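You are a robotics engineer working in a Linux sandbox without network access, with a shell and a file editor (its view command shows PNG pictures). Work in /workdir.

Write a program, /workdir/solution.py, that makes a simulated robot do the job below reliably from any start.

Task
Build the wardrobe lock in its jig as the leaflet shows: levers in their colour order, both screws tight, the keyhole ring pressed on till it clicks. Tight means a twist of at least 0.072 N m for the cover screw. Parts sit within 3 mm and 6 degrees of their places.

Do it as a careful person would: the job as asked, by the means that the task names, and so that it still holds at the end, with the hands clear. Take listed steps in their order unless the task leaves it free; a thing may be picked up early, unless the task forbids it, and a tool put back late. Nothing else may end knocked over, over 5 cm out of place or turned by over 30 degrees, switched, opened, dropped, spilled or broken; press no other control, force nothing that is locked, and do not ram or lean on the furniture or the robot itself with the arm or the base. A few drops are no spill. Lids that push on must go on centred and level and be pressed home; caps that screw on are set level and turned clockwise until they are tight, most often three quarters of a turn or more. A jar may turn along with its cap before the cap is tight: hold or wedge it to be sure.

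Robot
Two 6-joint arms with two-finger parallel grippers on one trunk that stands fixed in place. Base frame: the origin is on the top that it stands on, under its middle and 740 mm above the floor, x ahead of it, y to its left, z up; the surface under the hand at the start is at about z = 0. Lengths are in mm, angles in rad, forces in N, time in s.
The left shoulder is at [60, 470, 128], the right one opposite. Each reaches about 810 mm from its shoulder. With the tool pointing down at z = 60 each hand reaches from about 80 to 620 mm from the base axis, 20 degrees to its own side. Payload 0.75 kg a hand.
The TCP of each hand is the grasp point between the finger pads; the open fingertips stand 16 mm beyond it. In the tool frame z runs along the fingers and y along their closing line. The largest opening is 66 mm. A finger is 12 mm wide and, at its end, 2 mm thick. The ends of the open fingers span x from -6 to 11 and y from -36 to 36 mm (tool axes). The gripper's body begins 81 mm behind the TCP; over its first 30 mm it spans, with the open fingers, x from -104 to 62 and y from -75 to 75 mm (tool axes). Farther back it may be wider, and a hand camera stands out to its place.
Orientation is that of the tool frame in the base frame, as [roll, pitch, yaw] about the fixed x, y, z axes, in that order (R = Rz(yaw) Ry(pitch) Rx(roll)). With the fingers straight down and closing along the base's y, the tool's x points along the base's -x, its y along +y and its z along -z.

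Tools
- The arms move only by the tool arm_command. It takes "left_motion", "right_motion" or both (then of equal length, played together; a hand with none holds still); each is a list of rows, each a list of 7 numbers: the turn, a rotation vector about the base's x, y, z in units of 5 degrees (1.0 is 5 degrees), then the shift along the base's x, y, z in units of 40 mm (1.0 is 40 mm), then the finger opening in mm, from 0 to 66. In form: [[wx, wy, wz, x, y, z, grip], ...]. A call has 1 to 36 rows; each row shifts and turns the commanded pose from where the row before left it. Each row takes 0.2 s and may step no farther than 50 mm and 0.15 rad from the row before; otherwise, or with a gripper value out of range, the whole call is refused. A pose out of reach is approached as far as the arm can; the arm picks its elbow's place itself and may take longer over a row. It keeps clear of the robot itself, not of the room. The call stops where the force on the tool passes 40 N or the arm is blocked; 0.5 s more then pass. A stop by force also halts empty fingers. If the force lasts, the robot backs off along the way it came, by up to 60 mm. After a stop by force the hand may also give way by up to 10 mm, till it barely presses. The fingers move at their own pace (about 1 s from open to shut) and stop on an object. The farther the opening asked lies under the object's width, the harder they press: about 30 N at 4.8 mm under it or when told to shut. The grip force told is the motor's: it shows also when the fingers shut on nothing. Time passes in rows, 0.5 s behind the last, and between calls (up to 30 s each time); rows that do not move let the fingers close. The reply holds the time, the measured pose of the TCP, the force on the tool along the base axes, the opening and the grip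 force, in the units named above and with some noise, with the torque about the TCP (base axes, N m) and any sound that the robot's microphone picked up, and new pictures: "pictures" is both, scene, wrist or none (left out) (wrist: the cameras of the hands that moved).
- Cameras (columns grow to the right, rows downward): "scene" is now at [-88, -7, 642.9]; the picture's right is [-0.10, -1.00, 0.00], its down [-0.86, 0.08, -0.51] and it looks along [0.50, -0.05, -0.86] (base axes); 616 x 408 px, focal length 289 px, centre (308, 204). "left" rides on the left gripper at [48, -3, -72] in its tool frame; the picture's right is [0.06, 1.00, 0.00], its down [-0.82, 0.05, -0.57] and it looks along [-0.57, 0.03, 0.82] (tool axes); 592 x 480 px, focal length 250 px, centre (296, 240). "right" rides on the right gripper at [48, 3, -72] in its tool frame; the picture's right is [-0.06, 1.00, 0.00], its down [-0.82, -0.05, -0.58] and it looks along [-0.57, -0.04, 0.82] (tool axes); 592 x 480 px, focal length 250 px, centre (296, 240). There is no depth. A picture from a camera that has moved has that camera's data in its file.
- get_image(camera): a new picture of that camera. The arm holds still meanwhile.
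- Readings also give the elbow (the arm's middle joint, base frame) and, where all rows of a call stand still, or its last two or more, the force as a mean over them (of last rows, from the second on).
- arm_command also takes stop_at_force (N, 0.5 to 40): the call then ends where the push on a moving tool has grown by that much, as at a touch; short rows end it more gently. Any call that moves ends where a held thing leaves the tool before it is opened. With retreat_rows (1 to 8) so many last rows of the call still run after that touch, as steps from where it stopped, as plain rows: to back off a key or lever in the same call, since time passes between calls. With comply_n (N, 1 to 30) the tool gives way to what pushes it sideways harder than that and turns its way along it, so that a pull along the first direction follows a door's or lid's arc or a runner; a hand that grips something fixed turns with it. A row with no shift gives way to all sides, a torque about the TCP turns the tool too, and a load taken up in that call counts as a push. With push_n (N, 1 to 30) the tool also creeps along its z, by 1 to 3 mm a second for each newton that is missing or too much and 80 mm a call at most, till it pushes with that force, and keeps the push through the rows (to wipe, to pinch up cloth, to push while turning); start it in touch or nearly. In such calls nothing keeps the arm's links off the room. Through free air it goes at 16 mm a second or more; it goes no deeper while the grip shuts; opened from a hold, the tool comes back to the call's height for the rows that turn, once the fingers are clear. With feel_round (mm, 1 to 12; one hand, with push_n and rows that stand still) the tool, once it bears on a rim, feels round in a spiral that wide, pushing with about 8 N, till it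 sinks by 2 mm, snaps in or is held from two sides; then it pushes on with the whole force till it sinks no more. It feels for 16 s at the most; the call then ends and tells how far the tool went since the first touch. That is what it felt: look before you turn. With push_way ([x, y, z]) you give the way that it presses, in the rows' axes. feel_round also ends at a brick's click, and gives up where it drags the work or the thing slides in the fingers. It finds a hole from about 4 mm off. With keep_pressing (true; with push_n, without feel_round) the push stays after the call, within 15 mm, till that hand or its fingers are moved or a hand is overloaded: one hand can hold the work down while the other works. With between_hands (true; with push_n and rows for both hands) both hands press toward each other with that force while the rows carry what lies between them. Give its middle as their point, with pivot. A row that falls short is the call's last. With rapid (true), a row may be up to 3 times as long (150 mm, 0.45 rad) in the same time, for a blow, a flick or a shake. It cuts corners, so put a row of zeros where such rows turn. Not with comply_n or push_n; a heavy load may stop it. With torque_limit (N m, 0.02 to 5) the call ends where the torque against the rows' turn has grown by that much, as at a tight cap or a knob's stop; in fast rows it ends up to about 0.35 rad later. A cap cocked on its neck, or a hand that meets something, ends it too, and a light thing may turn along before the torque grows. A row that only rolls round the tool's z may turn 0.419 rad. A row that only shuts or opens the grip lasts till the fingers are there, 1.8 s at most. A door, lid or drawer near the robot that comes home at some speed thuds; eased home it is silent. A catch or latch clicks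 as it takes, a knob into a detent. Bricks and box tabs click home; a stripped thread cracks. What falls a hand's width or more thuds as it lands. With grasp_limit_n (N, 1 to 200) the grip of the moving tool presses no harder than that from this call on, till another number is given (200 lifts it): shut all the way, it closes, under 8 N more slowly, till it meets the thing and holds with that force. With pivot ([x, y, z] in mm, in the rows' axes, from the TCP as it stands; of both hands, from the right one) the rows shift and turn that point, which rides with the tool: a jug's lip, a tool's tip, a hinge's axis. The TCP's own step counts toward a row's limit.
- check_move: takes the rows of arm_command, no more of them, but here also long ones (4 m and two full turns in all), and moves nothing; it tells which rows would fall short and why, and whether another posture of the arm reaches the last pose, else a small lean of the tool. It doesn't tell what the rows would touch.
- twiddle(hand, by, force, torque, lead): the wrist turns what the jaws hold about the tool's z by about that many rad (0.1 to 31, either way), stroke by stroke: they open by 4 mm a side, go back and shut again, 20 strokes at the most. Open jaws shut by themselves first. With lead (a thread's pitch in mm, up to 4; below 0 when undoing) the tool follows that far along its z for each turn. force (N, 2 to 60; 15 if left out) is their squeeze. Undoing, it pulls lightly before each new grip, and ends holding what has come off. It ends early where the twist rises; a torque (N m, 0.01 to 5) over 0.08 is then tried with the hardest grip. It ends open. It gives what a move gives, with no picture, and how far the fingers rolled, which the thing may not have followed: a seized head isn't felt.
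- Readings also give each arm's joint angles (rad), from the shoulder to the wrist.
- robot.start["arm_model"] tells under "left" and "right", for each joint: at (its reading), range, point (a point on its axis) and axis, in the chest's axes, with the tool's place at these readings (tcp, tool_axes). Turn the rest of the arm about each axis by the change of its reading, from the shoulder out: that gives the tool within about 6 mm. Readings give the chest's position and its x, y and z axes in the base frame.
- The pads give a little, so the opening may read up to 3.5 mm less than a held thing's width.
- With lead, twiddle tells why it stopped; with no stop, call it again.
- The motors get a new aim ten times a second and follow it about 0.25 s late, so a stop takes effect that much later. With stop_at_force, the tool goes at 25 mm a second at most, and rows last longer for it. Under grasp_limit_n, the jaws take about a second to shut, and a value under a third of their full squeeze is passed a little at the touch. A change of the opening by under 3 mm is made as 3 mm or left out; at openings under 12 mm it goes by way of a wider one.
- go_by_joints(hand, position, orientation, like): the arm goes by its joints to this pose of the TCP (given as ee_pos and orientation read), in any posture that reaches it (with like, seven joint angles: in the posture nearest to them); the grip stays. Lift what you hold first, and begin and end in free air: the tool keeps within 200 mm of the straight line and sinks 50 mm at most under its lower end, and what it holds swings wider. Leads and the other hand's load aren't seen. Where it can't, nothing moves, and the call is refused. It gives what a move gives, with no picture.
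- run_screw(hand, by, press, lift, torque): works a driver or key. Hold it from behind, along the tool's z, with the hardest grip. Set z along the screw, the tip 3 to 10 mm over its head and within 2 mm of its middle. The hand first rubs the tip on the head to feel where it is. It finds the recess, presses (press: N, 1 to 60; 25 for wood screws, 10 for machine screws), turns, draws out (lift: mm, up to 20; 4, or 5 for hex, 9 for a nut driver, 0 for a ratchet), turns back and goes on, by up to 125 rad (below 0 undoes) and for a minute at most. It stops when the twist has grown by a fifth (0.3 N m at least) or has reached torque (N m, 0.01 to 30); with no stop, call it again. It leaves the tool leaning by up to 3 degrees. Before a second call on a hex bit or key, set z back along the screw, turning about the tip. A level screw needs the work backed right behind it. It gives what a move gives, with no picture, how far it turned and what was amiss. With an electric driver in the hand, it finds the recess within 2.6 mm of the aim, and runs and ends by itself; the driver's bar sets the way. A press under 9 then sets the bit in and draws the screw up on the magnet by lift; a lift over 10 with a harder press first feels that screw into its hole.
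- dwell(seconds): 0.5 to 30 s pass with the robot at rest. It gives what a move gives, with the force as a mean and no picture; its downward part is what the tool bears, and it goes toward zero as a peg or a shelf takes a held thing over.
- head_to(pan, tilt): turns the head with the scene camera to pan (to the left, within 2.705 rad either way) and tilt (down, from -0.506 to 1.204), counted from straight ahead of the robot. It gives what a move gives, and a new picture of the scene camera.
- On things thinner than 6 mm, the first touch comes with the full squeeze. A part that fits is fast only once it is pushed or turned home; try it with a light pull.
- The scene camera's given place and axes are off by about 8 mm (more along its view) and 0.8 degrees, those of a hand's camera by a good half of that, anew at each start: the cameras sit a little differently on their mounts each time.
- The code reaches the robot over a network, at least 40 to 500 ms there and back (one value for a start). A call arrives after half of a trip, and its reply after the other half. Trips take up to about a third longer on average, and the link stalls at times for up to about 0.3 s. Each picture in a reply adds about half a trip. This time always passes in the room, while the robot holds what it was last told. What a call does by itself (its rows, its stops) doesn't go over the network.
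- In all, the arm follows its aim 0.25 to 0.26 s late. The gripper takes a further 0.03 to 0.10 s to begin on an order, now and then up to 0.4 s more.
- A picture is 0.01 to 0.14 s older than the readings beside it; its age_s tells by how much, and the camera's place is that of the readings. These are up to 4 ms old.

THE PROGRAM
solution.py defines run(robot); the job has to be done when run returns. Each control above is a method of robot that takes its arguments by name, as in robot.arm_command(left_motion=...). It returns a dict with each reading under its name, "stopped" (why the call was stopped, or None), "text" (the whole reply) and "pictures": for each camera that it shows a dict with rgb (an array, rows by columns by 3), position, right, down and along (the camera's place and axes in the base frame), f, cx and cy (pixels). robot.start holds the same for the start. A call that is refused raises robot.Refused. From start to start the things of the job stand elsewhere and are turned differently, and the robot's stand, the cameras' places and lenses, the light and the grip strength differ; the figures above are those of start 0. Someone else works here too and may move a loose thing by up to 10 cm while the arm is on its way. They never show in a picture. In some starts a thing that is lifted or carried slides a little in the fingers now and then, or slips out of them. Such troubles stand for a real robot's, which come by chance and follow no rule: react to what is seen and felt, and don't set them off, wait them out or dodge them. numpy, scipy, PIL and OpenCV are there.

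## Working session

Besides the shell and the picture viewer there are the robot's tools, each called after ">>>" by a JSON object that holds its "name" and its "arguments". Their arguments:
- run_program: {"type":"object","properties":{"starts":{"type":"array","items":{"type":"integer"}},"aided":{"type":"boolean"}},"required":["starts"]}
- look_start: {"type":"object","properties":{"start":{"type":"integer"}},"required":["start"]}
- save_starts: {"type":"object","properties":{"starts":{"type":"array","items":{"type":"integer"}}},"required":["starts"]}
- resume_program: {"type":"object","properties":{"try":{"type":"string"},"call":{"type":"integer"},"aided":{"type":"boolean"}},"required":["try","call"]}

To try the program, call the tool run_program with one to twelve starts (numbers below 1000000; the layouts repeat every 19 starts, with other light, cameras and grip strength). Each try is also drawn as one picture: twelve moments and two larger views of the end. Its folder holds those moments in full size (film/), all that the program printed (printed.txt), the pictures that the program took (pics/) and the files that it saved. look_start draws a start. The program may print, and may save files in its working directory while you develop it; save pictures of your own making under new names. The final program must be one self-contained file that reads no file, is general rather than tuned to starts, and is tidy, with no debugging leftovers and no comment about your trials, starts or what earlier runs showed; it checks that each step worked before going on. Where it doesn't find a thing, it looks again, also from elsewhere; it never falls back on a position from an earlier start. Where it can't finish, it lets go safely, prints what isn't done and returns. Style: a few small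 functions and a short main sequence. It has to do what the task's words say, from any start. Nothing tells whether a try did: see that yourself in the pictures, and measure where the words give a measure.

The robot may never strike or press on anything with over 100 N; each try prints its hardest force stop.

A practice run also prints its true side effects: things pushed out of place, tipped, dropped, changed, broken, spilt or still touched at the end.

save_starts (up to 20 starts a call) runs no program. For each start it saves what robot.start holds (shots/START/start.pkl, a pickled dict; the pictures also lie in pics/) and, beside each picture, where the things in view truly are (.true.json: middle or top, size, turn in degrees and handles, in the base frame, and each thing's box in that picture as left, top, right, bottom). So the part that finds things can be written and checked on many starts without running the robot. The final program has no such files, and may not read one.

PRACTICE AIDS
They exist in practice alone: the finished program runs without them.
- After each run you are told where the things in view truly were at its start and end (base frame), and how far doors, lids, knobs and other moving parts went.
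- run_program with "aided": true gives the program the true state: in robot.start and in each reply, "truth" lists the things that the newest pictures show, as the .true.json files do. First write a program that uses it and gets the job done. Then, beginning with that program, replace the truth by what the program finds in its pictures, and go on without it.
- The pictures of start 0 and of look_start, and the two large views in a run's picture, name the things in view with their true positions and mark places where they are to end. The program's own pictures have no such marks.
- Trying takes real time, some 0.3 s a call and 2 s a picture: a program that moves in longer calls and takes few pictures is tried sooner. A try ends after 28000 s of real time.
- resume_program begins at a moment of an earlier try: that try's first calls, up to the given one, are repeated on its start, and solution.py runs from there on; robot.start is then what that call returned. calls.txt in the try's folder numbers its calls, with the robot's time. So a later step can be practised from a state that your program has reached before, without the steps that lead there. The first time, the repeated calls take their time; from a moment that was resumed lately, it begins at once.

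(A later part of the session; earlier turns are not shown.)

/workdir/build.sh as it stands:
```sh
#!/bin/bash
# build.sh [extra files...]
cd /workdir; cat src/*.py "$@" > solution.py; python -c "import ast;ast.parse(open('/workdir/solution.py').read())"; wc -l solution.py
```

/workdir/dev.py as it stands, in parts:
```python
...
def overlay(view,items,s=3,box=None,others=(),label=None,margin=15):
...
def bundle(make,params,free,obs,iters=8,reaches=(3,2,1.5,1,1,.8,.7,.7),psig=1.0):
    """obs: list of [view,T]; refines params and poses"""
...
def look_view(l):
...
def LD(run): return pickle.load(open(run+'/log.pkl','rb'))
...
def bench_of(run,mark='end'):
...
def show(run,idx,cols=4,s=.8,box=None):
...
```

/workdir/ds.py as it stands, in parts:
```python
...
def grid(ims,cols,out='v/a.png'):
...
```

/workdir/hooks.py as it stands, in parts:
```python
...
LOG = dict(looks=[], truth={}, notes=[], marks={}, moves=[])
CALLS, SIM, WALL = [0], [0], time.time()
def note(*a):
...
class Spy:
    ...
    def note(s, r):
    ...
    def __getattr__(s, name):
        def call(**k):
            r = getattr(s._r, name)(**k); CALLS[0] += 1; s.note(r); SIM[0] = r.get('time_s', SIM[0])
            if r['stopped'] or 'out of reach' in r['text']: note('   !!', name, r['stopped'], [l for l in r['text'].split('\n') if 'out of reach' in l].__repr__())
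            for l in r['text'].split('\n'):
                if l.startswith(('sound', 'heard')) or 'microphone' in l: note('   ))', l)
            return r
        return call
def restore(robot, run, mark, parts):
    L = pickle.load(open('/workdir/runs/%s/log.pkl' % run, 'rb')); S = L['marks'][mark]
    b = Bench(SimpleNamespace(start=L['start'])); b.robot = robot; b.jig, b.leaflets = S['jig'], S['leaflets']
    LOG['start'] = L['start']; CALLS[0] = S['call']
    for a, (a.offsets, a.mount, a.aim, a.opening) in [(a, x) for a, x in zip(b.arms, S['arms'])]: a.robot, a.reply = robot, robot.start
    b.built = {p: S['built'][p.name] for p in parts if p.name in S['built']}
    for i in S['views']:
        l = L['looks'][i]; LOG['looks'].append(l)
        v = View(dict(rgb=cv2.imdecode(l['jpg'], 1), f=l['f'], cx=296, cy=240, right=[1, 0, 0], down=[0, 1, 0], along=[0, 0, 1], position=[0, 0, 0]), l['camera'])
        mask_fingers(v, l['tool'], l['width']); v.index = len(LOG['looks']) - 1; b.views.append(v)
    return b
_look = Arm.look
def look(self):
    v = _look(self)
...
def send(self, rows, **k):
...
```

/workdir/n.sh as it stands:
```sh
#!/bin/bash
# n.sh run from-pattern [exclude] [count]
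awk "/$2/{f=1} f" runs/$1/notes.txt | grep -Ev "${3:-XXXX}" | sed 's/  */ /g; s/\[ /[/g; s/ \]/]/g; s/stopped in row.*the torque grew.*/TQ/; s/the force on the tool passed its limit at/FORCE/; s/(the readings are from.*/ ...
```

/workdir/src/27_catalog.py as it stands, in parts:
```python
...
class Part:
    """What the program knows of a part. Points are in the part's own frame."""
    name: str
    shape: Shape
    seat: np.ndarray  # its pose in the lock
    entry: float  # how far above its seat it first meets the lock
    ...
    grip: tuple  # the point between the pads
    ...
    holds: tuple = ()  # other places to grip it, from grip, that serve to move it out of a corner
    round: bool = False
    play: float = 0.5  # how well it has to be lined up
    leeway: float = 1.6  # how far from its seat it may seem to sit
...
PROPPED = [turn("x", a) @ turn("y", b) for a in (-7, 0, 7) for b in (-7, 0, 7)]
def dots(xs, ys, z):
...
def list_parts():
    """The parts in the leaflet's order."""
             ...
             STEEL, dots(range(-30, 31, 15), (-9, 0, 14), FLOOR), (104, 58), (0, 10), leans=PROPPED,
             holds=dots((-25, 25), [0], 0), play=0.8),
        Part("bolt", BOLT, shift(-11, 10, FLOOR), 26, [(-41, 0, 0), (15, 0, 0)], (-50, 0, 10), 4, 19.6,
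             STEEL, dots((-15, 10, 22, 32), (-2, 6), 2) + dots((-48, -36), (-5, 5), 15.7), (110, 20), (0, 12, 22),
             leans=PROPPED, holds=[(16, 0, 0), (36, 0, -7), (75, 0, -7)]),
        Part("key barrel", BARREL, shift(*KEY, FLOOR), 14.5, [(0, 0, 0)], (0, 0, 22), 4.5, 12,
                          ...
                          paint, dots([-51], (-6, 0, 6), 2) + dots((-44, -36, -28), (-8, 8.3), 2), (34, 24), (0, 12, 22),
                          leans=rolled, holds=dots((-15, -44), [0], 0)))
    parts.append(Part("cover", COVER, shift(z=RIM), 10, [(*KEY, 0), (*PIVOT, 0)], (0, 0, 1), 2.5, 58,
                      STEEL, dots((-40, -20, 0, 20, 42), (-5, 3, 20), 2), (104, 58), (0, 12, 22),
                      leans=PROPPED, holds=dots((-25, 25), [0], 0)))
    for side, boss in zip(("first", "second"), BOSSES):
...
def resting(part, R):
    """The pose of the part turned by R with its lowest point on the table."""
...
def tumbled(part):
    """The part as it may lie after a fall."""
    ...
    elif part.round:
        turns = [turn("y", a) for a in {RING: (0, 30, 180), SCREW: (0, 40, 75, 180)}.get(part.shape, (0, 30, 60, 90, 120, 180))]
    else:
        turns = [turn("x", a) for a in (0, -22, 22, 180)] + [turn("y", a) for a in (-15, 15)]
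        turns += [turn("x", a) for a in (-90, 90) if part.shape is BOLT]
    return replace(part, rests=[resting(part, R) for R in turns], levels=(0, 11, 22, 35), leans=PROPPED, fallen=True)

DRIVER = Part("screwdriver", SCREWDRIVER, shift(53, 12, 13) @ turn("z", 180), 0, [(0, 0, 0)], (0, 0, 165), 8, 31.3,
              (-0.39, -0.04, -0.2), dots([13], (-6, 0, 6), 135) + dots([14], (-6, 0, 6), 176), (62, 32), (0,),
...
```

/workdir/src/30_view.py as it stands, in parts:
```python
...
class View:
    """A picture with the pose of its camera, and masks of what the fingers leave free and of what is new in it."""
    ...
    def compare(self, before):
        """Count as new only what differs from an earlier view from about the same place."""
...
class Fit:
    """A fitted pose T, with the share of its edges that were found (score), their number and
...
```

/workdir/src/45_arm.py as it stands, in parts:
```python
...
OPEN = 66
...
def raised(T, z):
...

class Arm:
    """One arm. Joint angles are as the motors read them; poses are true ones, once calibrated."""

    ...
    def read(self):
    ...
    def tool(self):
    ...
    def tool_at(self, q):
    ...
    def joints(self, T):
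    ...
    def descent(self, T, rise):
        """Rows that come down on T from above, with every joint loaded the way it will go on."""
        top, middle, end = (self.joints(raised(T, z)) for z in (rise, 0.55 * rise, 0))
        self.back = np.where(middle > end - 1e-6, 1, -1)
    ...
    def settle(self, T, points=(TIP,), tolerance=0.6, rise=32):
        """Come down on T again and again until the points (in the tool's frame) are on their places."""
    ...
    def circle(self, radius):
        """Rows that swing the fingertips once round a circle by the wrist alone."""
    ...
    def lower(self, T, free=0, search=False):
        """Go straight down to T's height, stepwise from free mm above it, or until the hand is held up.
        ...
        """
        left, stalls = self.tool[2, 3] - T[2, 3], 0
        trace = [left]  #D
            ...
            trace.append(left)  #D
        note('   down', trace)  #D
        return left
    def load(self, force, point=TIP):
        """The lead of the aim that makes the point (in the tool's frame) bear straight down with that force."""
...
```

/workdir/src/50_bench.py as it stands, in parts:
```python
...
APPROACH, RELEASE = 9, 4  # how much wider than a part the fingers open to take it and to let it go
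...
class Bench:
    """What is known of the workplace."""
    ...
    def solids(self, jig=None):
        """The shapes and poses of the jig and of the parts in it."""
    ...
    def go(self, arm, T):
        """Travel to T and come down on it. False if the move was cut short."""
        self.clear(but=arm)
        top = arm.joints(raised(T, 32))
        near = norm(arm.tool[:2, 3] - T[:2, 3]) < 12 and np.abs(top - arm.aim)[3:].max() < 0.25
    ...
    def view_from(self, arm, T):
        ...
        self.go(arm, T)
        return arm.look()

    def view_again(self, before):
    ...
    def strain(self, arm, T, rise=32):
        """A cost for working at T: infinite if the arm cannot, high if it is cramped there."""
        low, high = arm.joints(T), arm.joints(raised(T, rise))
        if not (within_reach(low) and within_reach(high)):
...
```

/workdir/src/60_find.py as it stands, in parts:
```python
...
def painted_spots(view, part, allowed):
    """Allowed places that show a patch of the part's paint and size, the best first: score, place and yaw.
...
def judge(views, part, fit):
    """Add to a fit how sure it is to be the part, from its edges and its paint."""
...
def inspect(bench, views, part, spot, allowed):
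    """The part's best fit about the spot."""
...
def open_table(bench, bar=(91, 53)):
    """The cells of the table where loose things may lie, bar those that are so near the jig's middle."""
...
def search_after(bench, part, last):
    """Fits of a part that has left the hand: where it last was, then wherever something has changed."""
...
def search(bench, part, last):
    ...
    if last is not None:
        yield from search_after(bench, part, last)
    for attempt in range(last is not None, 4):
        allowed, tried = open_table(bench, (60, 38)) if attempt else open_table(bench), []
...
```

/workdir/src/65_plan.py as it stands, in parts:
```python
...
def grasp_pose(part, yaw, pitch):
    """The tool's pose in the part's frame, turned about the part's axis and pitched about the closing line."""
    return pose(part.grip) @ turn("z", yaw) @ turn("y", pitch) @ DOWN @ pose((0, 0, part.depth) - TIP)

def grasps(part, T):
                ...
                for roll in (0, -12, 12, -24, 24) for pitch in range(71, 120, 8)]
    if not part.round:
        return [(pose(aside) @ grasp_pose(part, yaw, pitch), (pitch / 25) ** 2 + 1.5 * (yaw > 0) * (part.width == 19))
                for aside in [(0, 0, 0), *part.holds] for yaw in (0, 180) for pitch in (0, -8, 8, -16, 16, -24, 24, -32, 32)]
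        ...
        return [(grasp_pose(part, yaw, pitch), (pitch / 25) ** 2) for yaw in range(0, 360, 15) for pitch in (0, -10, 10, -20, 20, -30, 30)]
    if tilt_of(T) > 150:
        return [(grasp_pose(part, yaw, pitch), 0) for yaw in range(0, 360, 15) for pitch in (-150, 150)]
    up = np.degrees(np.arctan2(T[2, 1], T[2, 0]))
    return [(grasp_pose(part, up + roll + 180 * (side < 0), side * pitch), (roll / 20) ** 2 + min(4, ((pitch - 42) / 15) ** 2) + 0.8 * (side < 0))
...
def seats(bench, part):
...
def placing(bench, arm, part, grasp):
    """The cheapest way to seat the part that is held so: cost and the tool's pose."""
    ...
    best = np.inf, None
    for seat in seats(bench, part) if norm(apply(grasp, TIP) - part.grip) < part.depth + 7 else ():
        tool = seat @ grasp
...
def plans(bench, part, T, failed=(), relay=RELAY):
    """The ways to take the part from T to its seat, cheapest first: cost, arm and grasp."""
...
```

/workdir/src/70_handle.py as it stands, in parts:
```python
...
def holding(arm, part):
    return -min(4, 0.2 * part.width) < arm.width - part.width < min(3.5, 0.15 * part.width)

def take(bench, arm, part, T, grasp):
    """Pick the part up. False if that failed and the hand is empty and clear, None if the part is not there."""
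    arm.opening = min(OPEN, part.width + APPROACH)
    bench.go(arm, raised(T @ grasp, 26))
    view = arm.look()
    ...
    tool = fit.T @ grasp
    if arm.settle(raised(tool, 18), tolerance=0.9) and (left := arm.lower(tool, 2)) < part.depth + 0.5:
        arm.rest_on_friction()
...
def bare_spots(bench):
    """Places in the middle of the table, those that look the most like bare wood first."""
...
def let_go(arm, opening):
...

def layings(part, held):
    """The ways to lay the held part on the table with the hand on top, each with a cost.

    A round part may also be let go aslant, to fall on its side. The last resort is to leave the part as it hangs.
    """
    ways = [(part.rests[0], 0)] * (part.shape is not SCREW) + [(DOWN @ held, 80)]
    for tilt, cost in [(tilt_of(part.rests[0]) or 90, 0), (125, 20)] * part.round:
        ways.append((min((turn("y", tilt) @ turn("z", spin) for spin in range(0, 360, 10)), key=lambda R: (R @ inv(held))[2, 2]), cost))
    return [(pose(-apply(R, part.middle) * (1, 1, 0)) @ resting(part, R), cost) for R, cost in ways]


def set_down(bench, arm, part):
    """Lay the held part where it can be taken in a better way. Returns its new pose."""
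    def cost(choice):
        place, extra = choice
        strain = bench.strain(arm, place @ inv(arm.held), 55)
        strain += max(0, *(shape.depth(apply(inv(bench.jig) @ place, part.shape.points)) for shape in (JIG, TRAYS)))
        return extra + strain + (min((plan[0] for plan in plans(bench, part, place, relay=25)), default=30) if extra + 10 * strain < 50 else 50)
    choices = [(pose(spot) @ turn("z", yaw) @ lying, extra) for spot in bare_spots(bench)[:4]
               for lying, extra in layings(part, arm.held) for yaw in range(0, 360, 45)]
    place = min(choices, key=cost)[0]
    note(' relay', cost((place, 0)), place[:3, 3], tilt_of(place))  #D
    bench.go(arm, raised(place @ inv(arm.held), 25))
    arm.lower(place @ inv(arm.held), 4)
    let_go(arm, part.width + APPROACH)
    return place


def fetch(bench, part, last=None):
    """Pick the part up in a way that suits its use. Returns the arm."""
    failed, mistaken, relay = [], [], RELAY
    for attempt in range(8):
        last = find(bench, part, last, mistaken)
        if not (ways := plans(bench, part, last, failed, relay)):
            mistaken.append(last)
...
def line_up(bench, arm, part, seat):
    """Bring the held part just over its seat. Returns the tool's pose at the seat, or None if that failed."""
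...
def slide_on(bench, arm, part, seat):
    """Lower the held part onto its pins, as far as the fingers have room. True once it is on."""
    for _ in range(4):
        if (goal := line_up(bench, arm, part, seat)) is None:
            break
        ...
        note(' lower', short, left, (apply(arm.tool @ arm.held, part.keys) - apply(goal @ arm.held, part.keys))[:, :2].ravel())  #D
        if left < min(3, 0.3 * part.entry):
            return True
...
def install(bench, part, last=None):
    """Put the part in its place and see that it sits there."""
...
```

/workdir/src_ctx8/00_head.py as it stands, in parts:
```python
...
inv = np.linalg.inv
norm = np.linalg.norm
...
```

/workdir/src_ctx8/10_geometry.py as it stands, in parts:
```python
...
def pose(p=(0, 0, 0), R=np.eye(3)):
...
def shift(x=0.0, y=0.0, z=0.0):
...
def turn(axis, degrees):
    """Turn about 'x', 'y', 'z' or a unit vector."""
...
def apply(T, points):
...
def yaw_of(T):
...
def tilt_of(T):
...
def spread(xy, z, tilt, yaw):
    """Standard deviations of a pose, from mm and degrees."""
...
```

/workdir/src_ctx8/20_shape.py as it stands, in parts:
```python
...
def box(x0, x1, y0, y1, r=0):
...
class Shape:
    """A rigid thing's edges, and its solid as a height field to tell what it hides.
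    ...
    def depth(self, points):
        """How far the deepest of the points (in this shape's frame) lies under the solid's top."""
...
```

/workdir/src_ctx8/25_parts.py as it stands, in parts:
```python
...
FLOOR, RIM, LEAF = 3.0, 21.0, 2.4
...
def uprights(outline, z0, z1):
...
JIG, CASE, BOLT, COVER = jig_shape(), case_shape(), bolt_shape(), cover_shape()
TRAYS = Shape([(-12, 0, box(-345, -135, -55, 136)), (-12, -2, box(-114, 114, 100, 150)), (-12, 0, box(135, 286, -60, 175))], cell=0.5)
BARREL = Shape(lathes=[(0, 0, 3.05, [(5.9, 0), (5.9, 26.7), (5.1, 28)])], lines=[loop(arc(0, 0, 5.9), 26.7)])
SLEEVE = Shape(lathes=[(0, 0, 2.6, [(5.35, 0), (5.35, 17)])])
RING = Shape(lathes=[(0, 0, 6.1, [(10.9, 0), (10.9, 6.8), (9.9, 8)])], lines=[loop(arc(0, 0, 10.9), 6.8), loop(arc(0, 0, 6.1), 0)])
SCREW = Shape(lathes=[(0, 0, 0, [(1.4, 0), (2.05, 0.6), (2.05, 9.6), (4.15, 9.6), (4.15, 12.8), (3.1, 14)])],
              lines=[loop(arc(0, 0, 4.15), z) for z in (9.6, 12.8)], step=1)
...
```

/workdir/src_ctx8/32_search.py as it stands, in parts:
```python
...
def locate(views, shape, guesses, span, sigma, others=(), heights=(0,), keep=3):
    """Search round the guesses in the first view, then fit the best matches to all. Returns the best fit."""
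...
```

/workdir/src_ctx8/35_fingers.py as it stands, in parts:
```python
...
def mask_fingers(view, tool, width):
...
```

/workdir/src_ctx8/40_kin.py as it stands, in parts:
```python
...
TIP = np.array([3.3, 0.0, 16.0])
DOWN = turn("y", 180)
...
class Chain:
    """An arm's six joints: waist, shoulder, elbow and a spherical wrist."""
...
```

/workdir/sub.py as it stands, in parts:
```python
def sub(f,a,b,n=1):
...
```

```bash
cd /workdir && cp -r src src_ctx9 && cat sub.py && cat src/20_shape.py | sed -n 1,111p | grep -n "def \|slabs" 
```

```text
def sub(f,a,b,n=1):
    f='/workdir/'+f
    s=open(f).read(); assert a in s,(f,a); open(f,'w').write(s.replace(a,b,n))
5:def arc(x, y, r, a0=0, a1=360):
10:def box(x0, x1, y0, y1, r=0):
17:def loop(outline, z):
21:def sample_line(line, step):
36:    slabs: (z0, z1, outline, *holes). lathes: (x, y, bore, [(radius, z), ...]) from the foot
40:    def __init__(self, slabs=(), lathes=(), lines=(), step=1.5, feet=True, cell=0.25):
41:        self.slabs, self.lathes, self.step, self.cell = slabs, lathes, step, cell
43:        for z0, z1, *outlines in slabs:
53:    def edges(self, eye):
69:    def solid(self):
75:        slabs = list(self.slabs)
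78:                slabs.append((z0, z1, arc(x, y, min(r0, r1)), *[arc(x, y, bore)] * bool(bore)))
79:        for z0, z1, *outlines in slabs:
87:    def roof(self):
90:    def depth(self, points):
96:    def hides(self, points, eye):
```

```bash
cd /workdir && python - <<'E'
from sub import sub
f='src/45_arm.py'
sub(f,'''class Arm:
''','''def backed(T, z):
    """The tool's pose raised by z. If its closing line is steep, it is drawn back along the pads."""
    closing = T[:3, 1] * (0.26 < abs(T[2, 1]) < 0.85)
    way = (0, 0, 1) - closing * closing[2]
    return pose(z * way / way[2]) @ T


class Arm:
''')
sub(f,'(self.joints(raised(T, z)) for z in (rise','(self.joints(backed(T, z)) for z in (rise')
a=open(f).read(); i=a.index('        left, stalls = self.tool'); j=a.index("        note('   down'")
sub(f,a[i:j],'''        left, lag, circles = self.tool[2, 3] - T[2, 3], 0, 0
        trace = [left]  #D
        while left > 0.8 and (circles < 5 if search else lag < 3.5):
            step = max(left - free, np.clip(left, 1.6, 2.5)) if lag < 1 else 2 if lag < 3.5 else 0.6
            rows = self.rows(self.joints(backed(self.tool_at(self.aim), -step)), int(step / 4) + 1)
            circles = (circles + 1) * (search and lag > 2)
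            if not self.send(rows + (self.circle(0.7 + 0.7 * circles) if circles else [])):
                return self.tool[2, 3] - T[2, 3]
            before, left, free = left, self.tool[2, 3] - T[2, 3], np.inf
            lag = max(0, lag + 0.65 * min(step, 2.5) - (before - left))
            trace.append(left)  #D
''')
f='src/50_bench.py'
sub(f,'top = arm.joints(raised(T, 32))','top = arm.joints(backed(T, 32))')
sub(f,'arm.joints(T), arm.joints(raised(T, rise))','arm.joints(T), arm.joints(backed(T, rise))')
f='src/27_catalog.py'
sub(f,'''    round: bool = False
''','''    thickness: float = 0  # its width when it is gripped by its faces
    round: bool = False
''')
sub(f,'holds=dots((-25, 25), [0], 0), play=0.8)','holds=dots((-25, 25), [0], 0), thickness=RIM, play=0.8)')
sub(f,'(75, 0, -7)]),','(75, 0, -7)], thickness=15.7),')
sub(f,'holds=dots((-15, -44), [0], 0)))','holds=dots((-15, -44), [0], 0), thickness=LEAF))')
sub(f,'leans=PROPPED, holds=dots((-25, 25), [0], 0)))','leans=PROPPED, holds=dots((-25, 25), [0], 0), thickness=2))')
sub(f,'''{RING: (0, 30, 180), SCREW: (0, 40, 75, 180)}.get(part.shape, (0, 30, 60, 90, 120, 180))]''','''{RING: (0, 30, 90, 180), SCREW: (0, 40, 75, 180), SLEEVE: (0, 30, 60, 90),
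                                        BARREL: (0, 30, 60, 90, 120)}[part.shape]]''')
sub(f,'''        turns += [turn("x", a) for a in (-90, 90) if part.shape is BOLT]''','''        turns += [turn("x", a) for a in (-90, -55, 55, 90) if part.width < 30]''')
sub(f,'''DRIVER = Part(''','''def as_it_lies(part, T):
    """The part, or if it lies on its side, the part with a grip on its upper edge."""
    if not part.thickness or abs(T[2, 1]) < 0.74:
        return part
    return replace(part, width=part.thickness, holds=part.holds[:1],
                   grip=(part.grip[0], np.sign(T[2, 1]) * (part.width / 2 - 4), part.thickness / 2))


DRIVER = Part(''')
f='src/65_plan.py'
sub(f,'''    return pose(part.grip) @ turn("z", yaw) @ turn("y", pitch) @ DOWN @ pose((0, 0, part.depth) - TIP)''','''    at = pose(part.grip) @ turn("x", -90 * np.sign(part.grip[1]))
    return at @ turn("z", yaw) @ turn("y", pitch) @ DOWN @ pose((0, 0, part.depth) - TIP)''')
sub(f,'''    if not part.round:
        return [(pose(aside)''','''    if tilt_of(T) > (150 if part.round else 120) and not part.grip[1]:  # to be turned over: aslant, from beyond its end
        ways = [pose(aside) @ grasp_pose(part, yaw, pitch) for aside in [(0, 0, 0), *part.holds]
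                for yaw in range(0, 360, 15 if part.round else 180) for pitch in range(132, 229, 6)]
        return [(T, 20 * (T[2, 2] - 0.67 if part.round or T[0, 2] * (apply(T, TIP) - part.shape.points.mean(0))[0] < -5 else 0.4)) for T in ways]
    if not part.round:
        return [(pose(aside)''')
sub(f,'''    if tilt_of(T) > 150:
        return [(grasp_pose(part, yaw, pitch), 0) for yaw in range(0, 360, 15) for pitch in (-150, 150)]
''','')
sub(f,'''    for seat in seats(bench, part) if norm(apply(grasp, TIP) - part.grip) < part.depth + 7 else ():''','''    for seat in seats(bench, part) if norm(apply(grasp, TIP) - part.grip) < part.depth + 7 and not part.grip[1] else ():''')
f='src/70_handle.py'
sub(f,'''    bench.go(arm, raised(T @ grasp, 26))''','''    bench.go(arm, backed(T @ grasp, 26))''')
sub(f,'''arm.settle(raised(tool, 18), tolerance=0.9) and (left := arm.lower(tool, 2)) < part.depth + 0.5:''','''arm.settle(backed(tool, 18), tolerance=0.9) and (left := arm.lower(tool, 2)) < part.depth + 0.5 + 4 * abs(tool[2, 0]):''')
sub(f,'''-min(4, 0.2 * part.width) < arm.width - part.width < min(3.5, 0.15 * part.width)''','''-np.clip(0.2 * part.width, 1.3, 4) < arm.width - part.width < np.clip(0.15 * part.width, 1.3, 3.5)''')
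a=open(f).read(); i=a.index('def layings('); j=a.index("def fetch(")
sub(f,a[i:j],'''def layings(part, held):
    """The ways to lay the held part on the table, each with a cost.

    A part may be let go aslant, to fall over the rest of the way. The last resort is to leave it as it hangs.
    """
    ways = [(part.rests[0], 0)] * (part.shape is not SCREW) + [(DOWN @ held, 80)]
    for tilt, cost in [(tilt_of(part.rests[0]) or 90, 0), (102, 35), (125, 42)] * part.round:
        ways.append((min((turn("y", tilt) @ turn("z", spin) for spin in range(0, 360, 10)), key=lambda R: (R @ inv(held))[2, 2]), cost))
    for axis, tilt in [("x", 45), ("x", 52), ("y", 55), ("y", 65), ("y", 73), ("y", 80), ("y", 86), ("y", 180)] * (part.thickness > 0):
        ways += [(turn(axis, sign * tilt), min(0.75 * tilt, 72)) for sign in (1, -1)]
    return [(pose(-apply(R, part.middle) * (1, 1, 0)) @ resting(part, R), cost) for R, cost in ways]


def set_down(bench, arm, part):
    """Lay the held part where it can be taken in a better way. Returns its new pose."""
    def cost(choice):
        place, extra = choice
        strain = bench.strain(arm, place @ inv(arm.held), 55)
        strain += max(0, *(shape.depth(apply(inv(bench.jig) @ place, part.shape.points)) for shape in (JIG, TRAYS)))
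        return strain + (extra or min((plan[0] for plan in (plans(bench, part, place, relay=25) if strain < 5 else ())), default=30))
    choices = [(pose(spot) @ turn("z", yaw) @ lying, extra) for spot in bare_spots(bench)[:4]
               for lying, extra in layings(part, arm.held) for yaw in range(0, 360, 45)]
    place, extra = min(choices, key=cost)
    note(' relay', cost((place, extra)), place[:3, 3], tilt_of(place))  #D
    bench.go(arm, backed(place @ inv(arm.held), 25))
    arm.lower(place @ inv(arm.held), 4)
    let_go(arm, part.width + APPROACH + 20 * (extra > 0))
    return place


''')
a=open(f).read(); i=a.index('        if not (ways := plans(bench, part, last, failed'); j=a.index("            return arm\n        else:")
sub(f,a[i:j],'''        kind = as_it_lies(part, last)
        if not (ways := plans(bench, kind, last, failed, relay)):
            mistaken.append(last)
            continue
        cost, arm, grasp = ways[0]
        note(' plan', arm.hand, cost, np.degrees(np.arctan2(grasp[2, 0], -grasp[2, 2])), apply(grasp, TIP))  #D
        if not (taken := take(bench, arm, kind, last, grasp)):
            mistaken += [last] * (taken is None and attempt > 0)
            failed.append(last @ grasp)
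        elif placing(bench, arm, kind, inv(arm.held))[0] < relay + 2:
''')
sub(f,'''    for _ in range(4):
        if (goal := line_up(bench, arm, part, seat)) is None:''','''    for aside in (0, -0.7, 0.7, -1.3, 1.3):
        if (goal := line_up(bench, arm, part, shift(y=aside) @ seat)) is None:''')
sub(f,'''left < min(3, 0.3 * part.entry):''','''left < (8 if part.shape is BOLT else min(3, 0.3 * part.entry)):''')
f='src/60_find.py'
sub(f,'''        yield from search_after(bench, part, last)
''','''        best = judge([], part, Fit(last))
        for fit in search_after(bench, part, last):
            yield fit
            best = max(best, fit, key=lambda fit: fit.belief)
        best.belief += 0.08
        yield best
''')
f='hooks.py'
a=open(f).read(); i=a.index('def restore('); j=a.index("_look = Arm.look")
sub(f,a[i:j],'''def restore(robot, run, mark, parts):
    L = pickle.load(open('/workdir/runs/%s/log.pkl' % run, 'rb')); S = L['marks'][mark]
    b = Bench(SimpleNamespace(start=L['start'])); b.robot = robot; b.jig, b.leaflets = S['jig'], S['leaflets']
    LOG['start'] = L['start']; LOG['bench'] = b
    for a, (a.offsets, a.mount, a.aim, a.opening) in [(a, x) for a, x in zip(b.arms, S['arms'])]: a.robot, a.reply = robot, robot.start; a.aim, a.opening = a.read, a.width
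    b.built = {p: S['built'][p.name] for p in parts if p.name in S['built']}
    for i in S['views'] + S['lock_views']:
        l = L['looks'][i]; LOG['looks'].append(l)
        v = View(dict(rgb=cv2.imdecode(l['jpg'], 1), f=l['f'], cx=296, cy=240, right=[1, 0, 0], down=[0, 1, 0], along=[0, 0, 1], position=[0, 0, 0]), l['camera'])
        mask_fingers(v, l['tool'], l['width']); v.index = len(LOG['looks']) - 1; v.tool, v.arm = l['tool'], b.arms[l['h'] == 'left']
        (b.views if i in S['views'] else b.lock_views).append(v)
    return b
''')
sub(f,"""CALLS[0] += 1; s.note(r);""","""CALLS[0] += 1; s.note(r); assert time.time() - WALL < LIMIT[0], 'dev time limit';""")
sub(f,"CALLS, SIM, WALL = [0], [0], time.time()","CALLS, SIM, WALL, LIMIT = [0], [0], time.time(), [1e9]")
E
cat > tp.py <<'E'
from dev import *
import dev
def sim(run,name,T):
    b,L,P=bench_of(run,'case'); part=P[name]
    b.views=[look_view(L['looks'][i]) for i in L['marks']['case']['views']]
    kind=as_it_lies(part,T); t=time.time(); w=plans(b,kind,T)
    if not w: return print(name,'no plan')
    c,arm,g=w[0]; arm.held=inv(g); out=[]
    dev.note=lambda *a: out.append(a)
    b.go=lambda *a:0; arm.lower=lambda *a:0; dev.let_go=lambda *a:0
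    place=set_down(b,arm,part)
    print(name,'tilt %.0f'%tilt_of(T),arm.hand,'%.1f lean %.0f'%(c,180-tilt_of(T@g)),apply(g,TIP).round(),'-> %.1f tilt %.0f lean %.0f  %.1fs'%(out[0][1],tilt_of(place),180-tilt_of(place@g),time.time()-t))
P={p.name:p for p in list_parts()}
for name,R in [('red lever',turn('x',180)),('bolt',turn('x',90)),('bolt',turn('x',180)),('cover',turn('x',180)),('keyhole ring',turn('x',180)),('keyhole ring',turn('x',90))]:
    for xy,yaw in [((277,23),-70),((100,-100),10),((150,130),120)]:
        sim('050_start1',name,shift(*xy)@turn('z',yaw)@resting(P[name],R))
E
python tp.py
```

```text
red lever tilt 180 right 13.8 lean 18 [-6.  0.  4.] -> 72.1 tilt 180 lean 18  2.4s
red lever tilt 180 right 11.8 lean 42 [-47.  -0.   3.] -> 63.5 tilt 80 lean 58  2.6s
red lever tilt 180 left 13.0 lean 24 [-6.  0.  4.] -> 72.1 tilt 180 lean 24  2.3s
bolt tilt 90 left 8.0 lean 0 [-34.   2.   8.] -> 35.9 tilt 45 lean 45  2.2s
bolt tilt 90 right 8.2 lean 8 [-35.   2.   8.] -> 34.6 tilt 45 lean 46  2.0s
bolt tilt 90 left 8.0 lean 0 [-50.   2.   8.] -> 36.1 tilt 45 lean 45  1.9s
bolt tilt 180 left 12.2 lean 30 [-12.  -0.   6.] -> 72.1 tilt 180 lean 30  2.0s
bolt tilt 180 right 9.9 lean 48 [-11.  -0.   6.] -> 56.5 tilt 73 lean 59  2.0s
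bolt tilt 180 right 11.4 lean 42 [-11.  -0.   6.] -> 61.2 tilt 80 lean 58  2.0s
cover tilt 180 right 19.6 lean 30 [24.  0.  3.] -> 66.5 tilt 86 lean 64  1.9s
cover tilt 180 right 11.6 lean 42 [-23.  -0.   3.] -> 58.4 tilt 73 lean 65  1.9s
cover tilt 180 right 12.9 lean 30 [-24.  -0.   3.] -> 66.5 tilt 86 lean 64  2.1s
keyhole ring tilt 180 right 12.7 lean 30 [-0. -1.  7.] -> 42.2 tilt 125 lean 25  3.1s
keyhole ring tilt 180 right 11.2 lean 42 [ 2. -1.  7.] -> 36.5 tilt 102 lean 36  2.6s
keyhole ring tilt 180 left 11.3 lean 42 [-1.  2.  7.] -> 39.4 tilt 102 lean 36  3.6s
keyhole ring tilt 90 right 4.8 lean 45 [-0. -2.  2.] -> 3.8 tilt 90 lean 45  6.7s
keyhole ring tilt 90 right 7.1 lean 46 [-1. -2.  3.] -> 3.1 tilt 90 lean 40  6.0s
keyhole ring tilt 90 left 5.4 lean 41 [ 0. -2.  3.] -> 3.2 tilt 90 lean 40  4.0s
```

```bash
cd /workdir && python - <<'E'
from sub import sub
f='src/70_handle.py'
sub(f,'min(0.75 * tilt, 72)','0.3 * (tilt % 180)')
E
grep -E "^ *(139|107|298|299|300)\b" runs/050_start[012]/calls.txt | cut -c1-110
cat > res.py <<'E'


# ---- resume (development only)
def _run(robot):
    import glob, re
    parts = list_parts(); P = {p.name: p for p in parts + [DRIVER]}
    for run, mark, names in CASES:
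        L = pickle.load(open('/workdir/runs/%s/log.pkl' % run, 'rb'))
        if any(abs(float(t) - robot.start['time_s']) < 8 for t in re.findall(r'([0-9.]+) s', open('/workdir/runs/%s/calls.txt' % run).read())) and \
           any(all(norm(Chain(L['start'], m[1]).tool(m[4])[:3, 3] - robot.start[m[1] + '_ee_pos']) < 1.5 for m in [m]) for m in L['moves'] if m[0] > L['marks'][mark]['call'] and m[4][1] > -9 and abs(Chain(L['start'], m[1]).tool(m[4])[2, 3] - 225) > 20): break
    note('resume', run); LIMIT[0] = 900
    bench = restore(robot, run, mark, parts)
    for arm in bench.arms: let_go(arm, OPEN) if arm.tool[2, 3] < 120 else 0
    for i, name in enumerate(names):
        part = P[name]
        if 'lever' in name: k = 4 + sum('lever' in p.name for p in bench.built); part = replace(part, seat=parts[k].seat, entry=parts[k].entry)
        install(bench, part, None if i else bench.jig @ part.seat)
E
echo "CASES=[('050_start0','case',['bolt']),('050_start2','case',['bolt']),('050_start1','blue lever',['purple lever'])]" > cases.py; ./build.sh hooks.py res.py cases.py; python names.py
```

```text
runs/050_start0/calls.txt:107 363.2 s arm_command
runs/050_start0/calls.txt:139 421.0 s get_image
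runs/050_start0/calls.txt:298 1397.6 s get_image
runs/050_start0/calls.txt:299 1403.5 s arm_command
runs/050_start0/calls.txt:300 1403.8 s get_image
runs/050_start1/calls.txt:107 324.7 s arm_command
runs/050_start1/calls.txt:139 382.4 s arm_command
runs/050_start1/calls.txt:298 740.4 s arm_command
runs/050_start1/calls.txt:299 742.1 s arm_command
runs/050_start1/calls.txt:300 744.9 s arm_command
runs/050_start2/calls.txt:107 342.6 s get_image
runs/050_start2/calls.txt:139 519.9 s arm_command
runs/050_start2/calls.txt:298 1441.0 s arm_command
runs/050_start2/calls.txt:299 1441.1 s get_image
runs/050_start2/calls.txt:300 1447.2 s arm_command
1960 solution.py
unused globals ['extra', 'os']
unused in survey {'cost'}
unused in note {'s'}
```

```bash
cd /workdir && python - <<'E'
s=open('res.py').read(); i=s.index("    for run, mark, names in CASES:"); j=s.index("    note('resume'")
open('res.py','w').write((s[:i]+"    _, run, mark, names = min(CASES, key=lambda c: abs(c[0] - robot.start['time_s']))\n"+s[j:]).replace("    import glob, re\n",""))
E
echo "CASES=[(421,'050_start0','case',['bolt']),(342,'050_start2','case',['bolt']),(745,'050_start1','blue lever',['purple lever'])]" > cases.py; ./build.sh hooks.py res.py cases.py
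```

```text
1956 solution.py
```

>>> {"name": "resume_program", "arguments": {"try": "050_start0", "call": 139, "aided": true}}

```text
start 0: the program ran to its end; ended at 867 s after 63 calls; force stops 0; side effects: none; picture: runs/051_start0/film.png
truly, at the start (base frame, mm): lock case middle [212.0, -105.0, 21.0], turned 3.0 degrees; lock bolt middle [363.0, -289.0, 31.0], turned -90.0 degrees; key barrel middle [120.0, -156.0, 14.0], turned 167.0 degrees; red lock lever middle [401.0, 208.0, 23.0], turned -90.0 degrees; white lock lever middle [282.0, 108.0, 23.0], turned -90.0 degrees; blue lock lever middle [344.0, 191.0, 23.0], turned -81.0 degrees; purple lock lever middle [402.0, 108.0, 23.0], turned -90.0 degrees; green lock lever middle [284.0, 208.0, 23.0], turned -88.0 degrees; black lock lever middle [341.0, 108.0, 23.0], turned -90.0 degrees; lock cover middle [438.0, -290.0, 23.0], turned -90.0 degrees; cover screw middle [509.0, -290.0, 4.0], turned -59.0 degrees; cover screw middle [488.0, -180.0, 4.0], turned 63.0 degrees; keyhole ring middle [478.0, -73.0, 4.0], turned -143.0 degrees; lock leaflet middle [629.0, -46.0, 133.0], turned -91.0 degrees; cross screwdriver middle [287.0, -436.0, 15.0], turned -20.0 degrees; new spring middle [293.0, 460.0, 20.0], turned -90.0 degrees
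truly, at the end (base frame, mm): lock case middle [303.0, -81.0, 27.0], turned -91.0 degrees; lock bolt middle [300.0, -49.0, 31.0], turned -99.0 degrees; guide sleeve middle [93.0, -38.0, 9.0], turned -107.0 degrees; key barrel middle [120.0, -156.0, 14.0], turned 167.0 degrees; red lock lever middle [401.0, 208.0, 23.0], turned -90.0 degrees; white lock lever middle [282.0, 108.0, 23.0], turned -90.0 degrees; blue lock lever middle [344.0, 191.0, 23.0], turned -81.0 degrees; purple lock lever middle [402.0, 108.0, 23.0], turned -90.0 degrees; green lock lever middle [284.0, 208.0, 23.0], turned -88.0 degrees; black lock lever middle [341.0, 108.0, 23.0], turned -90.0 degrees; lock cover middle [438.0, -290.0, 23.0], turned -90.0 degrees; cover screw middle [509.0, -290.0, 4.0], turned -59.0 degrees; keyhole ring middle [478.0, -73.0, 4.0], turned -143.0 degrees; cross screwdriver middle [287.0, -436.0, 15.0], turned -20.0 degrees; new spring middle [293.0, 460.0, 20.0], turned -90.0 degrees; bridge plate middle [333.0, 640.0, 92.0], turned -90.0 degrees
~~~~~~~~~~~~~~~~~~~^^^^^^^^^^^^^^^^^^^^^^^^^^^^^^^^^^^^^^^^^^^^^^^^^^^^^^^^^^^^^^
  File "solution.py", line 1901, in call
    r = getattr(s._r, name)(**k); CALLS[0] += 1; s.note(r); assert time.time() - WALL < LIMIT[0], 'dev time limit'; SIM[0] = r.get('time_s', SIM[0])
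                                                                   ^^^^^^^^^^^^^^^^^^^^^^^^^^^^^
AssertionError: dev time limit

cpu 552 looks 36 calls 63
```

>>> {"name": "resume_program", "arguments": {"try": "050_start1", "call": 300, "aided": true}}

```text
start 1: the program ran to its end; ended at 745 s after 1 calls; force stops 0; side effects: none; picture: runs/052_start1/film.png
truly, at the start (base frame, mm): lock case middle [137.0, -235.0, 26.0], turned -4.0 degrees; lock bolt middle [263.0, -189.0, 31.0], turned -90.0 degrees; guide sleeve middle [116.0, 164.0, 9.0], turned 125.0 degrees; key barrel middle [327.0, -77.0, 23.0], turned -110.0 degrees; red lock lever middle [301.0, 308.0, 23.0], turned -90.0 degrees; white lock lever middle [182.0, 208.0, 23.0], turned -90.0 degrees; blue lock lever middle [244.0, 303.0, 23.0], turned -89.0 degrees; purple lock lever middle [302.0, 208.0, 23.0], turned -90.0 degrees; green lock lever middle [183.0, 303.0, 23.0], turned -88.0 degrees; black lock lever middle [241.0, 208.0, 23.0], turned -90.0 degrees; lock cover middle [339.0, -196.0, 23.0], turned -88.0 degrees; cover screw middle [166.0, -89.0, 4.0], turned -128.0 degrees; keyhole ring middle [93.0, 29.0, 4.0], turned 165.0 degrees; lock leaflet middle [512.0, 2.0, 133.0], turned -84.0 degrees; cross screwdriver middle [195.0, -336.0, 15.0], turned 6.0 degrees; new spring middle [193.0, 560.0, 20.0], turned -90.0 degrees
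truly, at the end (base frame, mm): 
 1901, in call
    r = getattr(s._r, name)(**k); CALLS[0] += 1; s.note(r); assert time.time() - WALL < LIMIT[0], 'dev time limit'; SIM[0] = r.get('time_s', SIM[0])
           ~~~~~~~~~~~~^^
Refused: 66.1 is not a number from 0 to 66

cpu 0 looks 12 calls 0
```

```bash
cd /workdir; sed -i 's/a.read, a.width/a.read, min(66, a.width)/' hooks.py; ./n.sh 051_start0 resume "settle" 40; tail -64 runs/051_start0/calls.txt | awk '{d=$2-p; if(d>8&&p) printf "%s:%d ", $1, d; p=$2}'
```

```text
0/-1 resume 050_start0
4/12 refit bolt 0.25 [19.2 -23.6 -6.4] [([300, -49, 31], -99, 83)]
7/13 again 10 35049
7/13 change 0.54 [310. -42. 23.6]
7/13 inspect bolt True 0.58 tilt 80.67 [-0.8 1. 0.1] [([300, -49, 31], -99, 83)]
7/13 change 0.20 [354. -272. 23.6]
11/15 inspect bolt True 0.18 tilt 87.67 [67.7 -230.7 -19.1] [([300, -49, 31], -99, 83)]
14/16 again 0 23172
14/16 change 0.59 [264. -124. 23.6]
18/18 inspect bolt True 0.53 tilt 89.60 [-16.9 -25.1 -10.5] [([300, -49, 31], -99, 83)]
18/18 change 0.59 [264. -104. 23.6]
18/18 inspect bolt True 0.51 tilt 89.56 [-16.9 -25.7 -10.4] [([300, -49, 31], -99, 83)]
22/19 again 3 25083
22/19 change 0.49 [298. -18. 23.6]
26/21 inspect bolt True 0.51 tilt 91.41 [0.4 0.7 0.7] [([300, -49, 31], -99, 83)]
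26/21 change 0.39 [342. -98. 23.6]
30/23 inspect bolt True 0.38 tilt 173.21 [40.6 -45.4 14.9] [([300, -49, 31], -99, 83)]
35/24 again 7 8577
35/24 change 0.24 [314. -6. 23.6]
40/26 inspect bolt True 0.52 tilt 90.26 [0. 1. -0.8] [([300, -49, 31], -99, 83)]
40/26 change 0.03 [346. 418. 23.6]
43/27 again 2 27441
43/27 change 0.49 [264. -104. 23.6]
47/29 inspect bolt True 0.45 tilt 84.59 [-18.6 -26.9 11.8] [([300, -49, 31], -99, 83)]
47/29 change 0.45 [288. -140. 23.6]
51/31 inspect bolt True 0.45 tilt 63.27 [35. -53.9 7.3] [([300, -49, 31], -99, 83)]
51/31 plan left 8.02 -0.00 [-50. 1.8 7.8]
54/32 hover 0.49 296 [0.1 0.2 0.3]
59/34 refit bolt 0.57 [-1. 1.1 -0.2] [([300, -49, 31], -99, 83)]
62/35 again 10 33764
62/35 change 0.55 [310. -42. 23.6]
62/35 inspect bolt True 0.58 tilt 83.64 [-1. 1.1 -0.3] [([300, -49, 31], -99, 83)]
62/35 change 0.20 [356. -272. 23.6]
147:34 151:35 158:37 166:34 170:33 180:34 187:33 191:33 202:34 
```

```bash
cd /workdir && cat > trec.py <<'E'
import dev
from dev import *
def fake(run,idx,before,name,mark='end',size=300,prof=False):
    b,L,P=bench_of(run,mark); part=P.get(name,DRIVER)
    views=[look_view(L['looks'][i]) for i in idx]
    views[0].compare(look_view(L['looks'][before]))
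    allowed=open_table(b,(0,0)); spot=painted_spots(views[0],tumbled(part),allowed)[0][1]
    t=time.process_time(); f=inspect(b,views,tumbled(part),spot,allowed)
    key={'case': 'lock case', 'bolt': 'lock bolt', 'cover': 'lock cover', 'screwdriver': 'cross screwdriver'}.get(name, 'cover screw' if 'screw' in name else name.replace(' lever', ' lock lever'))
    p=part.shape.points
    print(run,idx,name,'%.2f %.2f %d'%(f.belief,f.score,f.count),apply(f.T,(p.min(0)+p.max(0))/2).round(),'%.0f %.0f | %.0fs'%(yaw_of(f.T),tilt_of(f.T),time.process_time()-t),str([(t['centre'],t['yaw'],t['tilt']) for t in L['looks'][idx[0]]['truth'] or [] if t['name']==key]).replace('.0',''))
    return [overlay(v,[(part.shape,f.T)],size,margin=12,others=b.solids()) for v in views]
def go(a): return fake(*a)
def batch(cases,cols=3):
    from multiprocessing import Pool
    with Pool(2) as p: grid(sum(p.map(go,cases,1),[]),cols)
E
export OMP_NUM_THREADS=1 OPENBLAS_NUM_THREADS=1; python - <<'E'
from trec import *
import cProfile,pstats
pr=cProfile.Profile(); pr.enable()
ims=fake('051_start0',[13,11,12],10,'bolt',size=480)
pr.disable(); pstats.Stats(pr).sort_stats('cumtime').print_stats('src',7)
grid(ims+show('051_start0',[32],s=1.8,box=(180,0,420,260)),2)
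E
```

```text
051_start0 [13, 11, 12] bolt 0.58 0.58 1078 [299. -48.  31.] -99 81 | 39s [([300, -49, 31], -99, 83)]
         2638811 function calls (2632009 primitive calls) in 39.809 seconds

   Ordered by: cumulative time
   List reduced from 373 to 77 due to restriction <'src'>
   List reduced from 77 to 7 due to restriction <7>

   ncalls  tottime  percall  cumtime  percall filename:lineno(function)
        1    0.003    0.003   38.956   38.956 /workdir/src/60_find.py:100(inspect)
        1    0.016    0.016   38.504   38.504 /workdir/src/60_find.py:47(recognise)
       51    0.006    0.000   38.274    0.750 /workdir/src/32_search.py:34(locate)
       51   20.907    0.410   31.332    0.614 /workdir/src/32_search.py:3(search_edges)
      169    0.203    0.001    7.018    0.042 /workdir/src/30_view.py:156(fit_edges)
     4473    0.311    0.000    7.009    0.002 /workdir/src/30_view.py:122(visible_edges)
     4509    4.659    0.001    5.331    0.001 /workdir/src/20_shape.py:96(hides)
```

View /workdir/v/a.png

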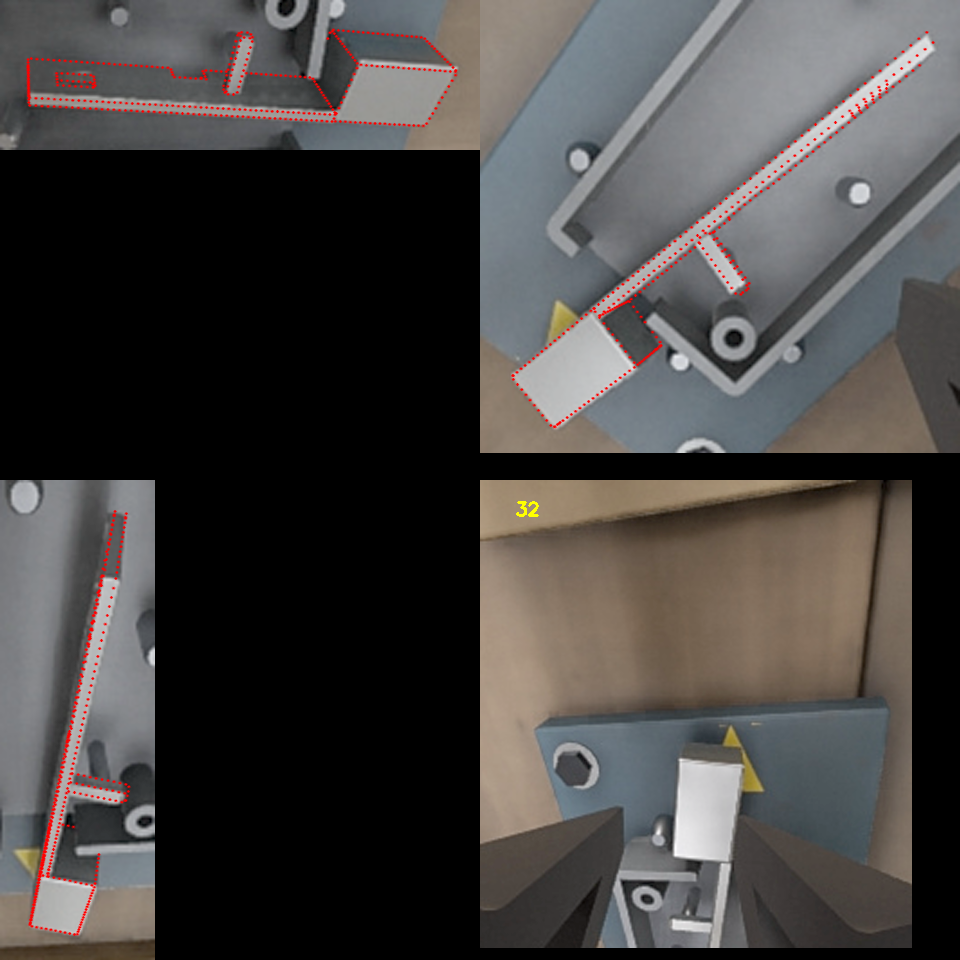

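```bash
cd /workdir && export OMP_NUM_THREADS=1 OPENBLAS_NUM_THREADS=1; python - <<'E'
from dev import *
def make(p):
    g=SimpleNamespace(**p)
    plate = [(g.hx, -g.w), (6.5, -g.w), (6.5, -5), (15.8, -5), (15.8, -g.w), (55, -g.w), (55, g.w), (g.hx, g.w)]
    head, stump = box(-55, g.hx, -g.hw, g.hw), box(g.sx, g.sx+3, g.sy0, g.sy1)
    return Shape([(0, g.t, plate, box(38, 47.7, -3.15, 3.15)), (0, g.h, head), (g.t, g.s, stump)], lines=uprights(head, 0, g.h) + uprights(stump, g.t, g.s))
p=dict(t=3,h=16,s=18,hx=-26.8,w=10,hw=9.8,sx=-.4,sy0=-.5,sy1=2.5)
obs=[]
sh=make(p)
for run,idx,c,yaw,rolls in [('051_start0',[11,12,13,20,21,25,26,33,34],(299,-48,31),-99,(-82,82)),('050_start2',[37,38,39,40,41,42,43],(266.5,-49.5,24),-75,(-104,104))]:
    L=LD('/workdir/runs/'+run)
    for i in idx:
        v=look_view(L['looks'][i])
        f=locate([v],sh,[pose(c)@turn('z',yaw+a)@turn('y',b)@turn('x',r)@shift(z=-9) for a in(-2,0,2) for b in (-8,-4,0,4,8) for r in rolls],6,spread(4,4,4,4))
        if f.score>.45: obs.append([v,f.T])
for run in ('050_start0','050_start1','050_start2'):
    L=LD('/workdir/runs/'+run); k=int([n for n in L['notes'] if 'inspect bolt False' in n][0].split()[0].split('/')[1])
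    for i in (k-1,k):
        v=look_view(L['looks'][i]); t=[t for t in L['looks'][i]['truth'] if t['name']=='lock bolt'][0]
        f=locate([v],sh,[pose(t['centre'])@turn('z',t['yaw'])@shift(z=-9)],6,spread(4,4,4,4)); obs.append([v,f.T])
print(t['size'])
bundle(make,p,list(p),obs)
E
```

```text
[110.0, 20.0, 17.0]
scores [0.84 0.75 0.73 0.78 0.74 0.72 0.75 0.74 0.71 0.75 0.8  0.75 0.73 0.74 0.75 0.76 0.9  0.69 0.89 0.81 0.9  0.67]
t=3.15(0.03), h=16.95(0.05), s=17.55(0.15), hx=-26.93(0.06), w=10.09(0.03), hw=9.57(0.04), sx=-0.31(0.09), sy0=-0.77(0.11), sy1=2.78(0.12)
```

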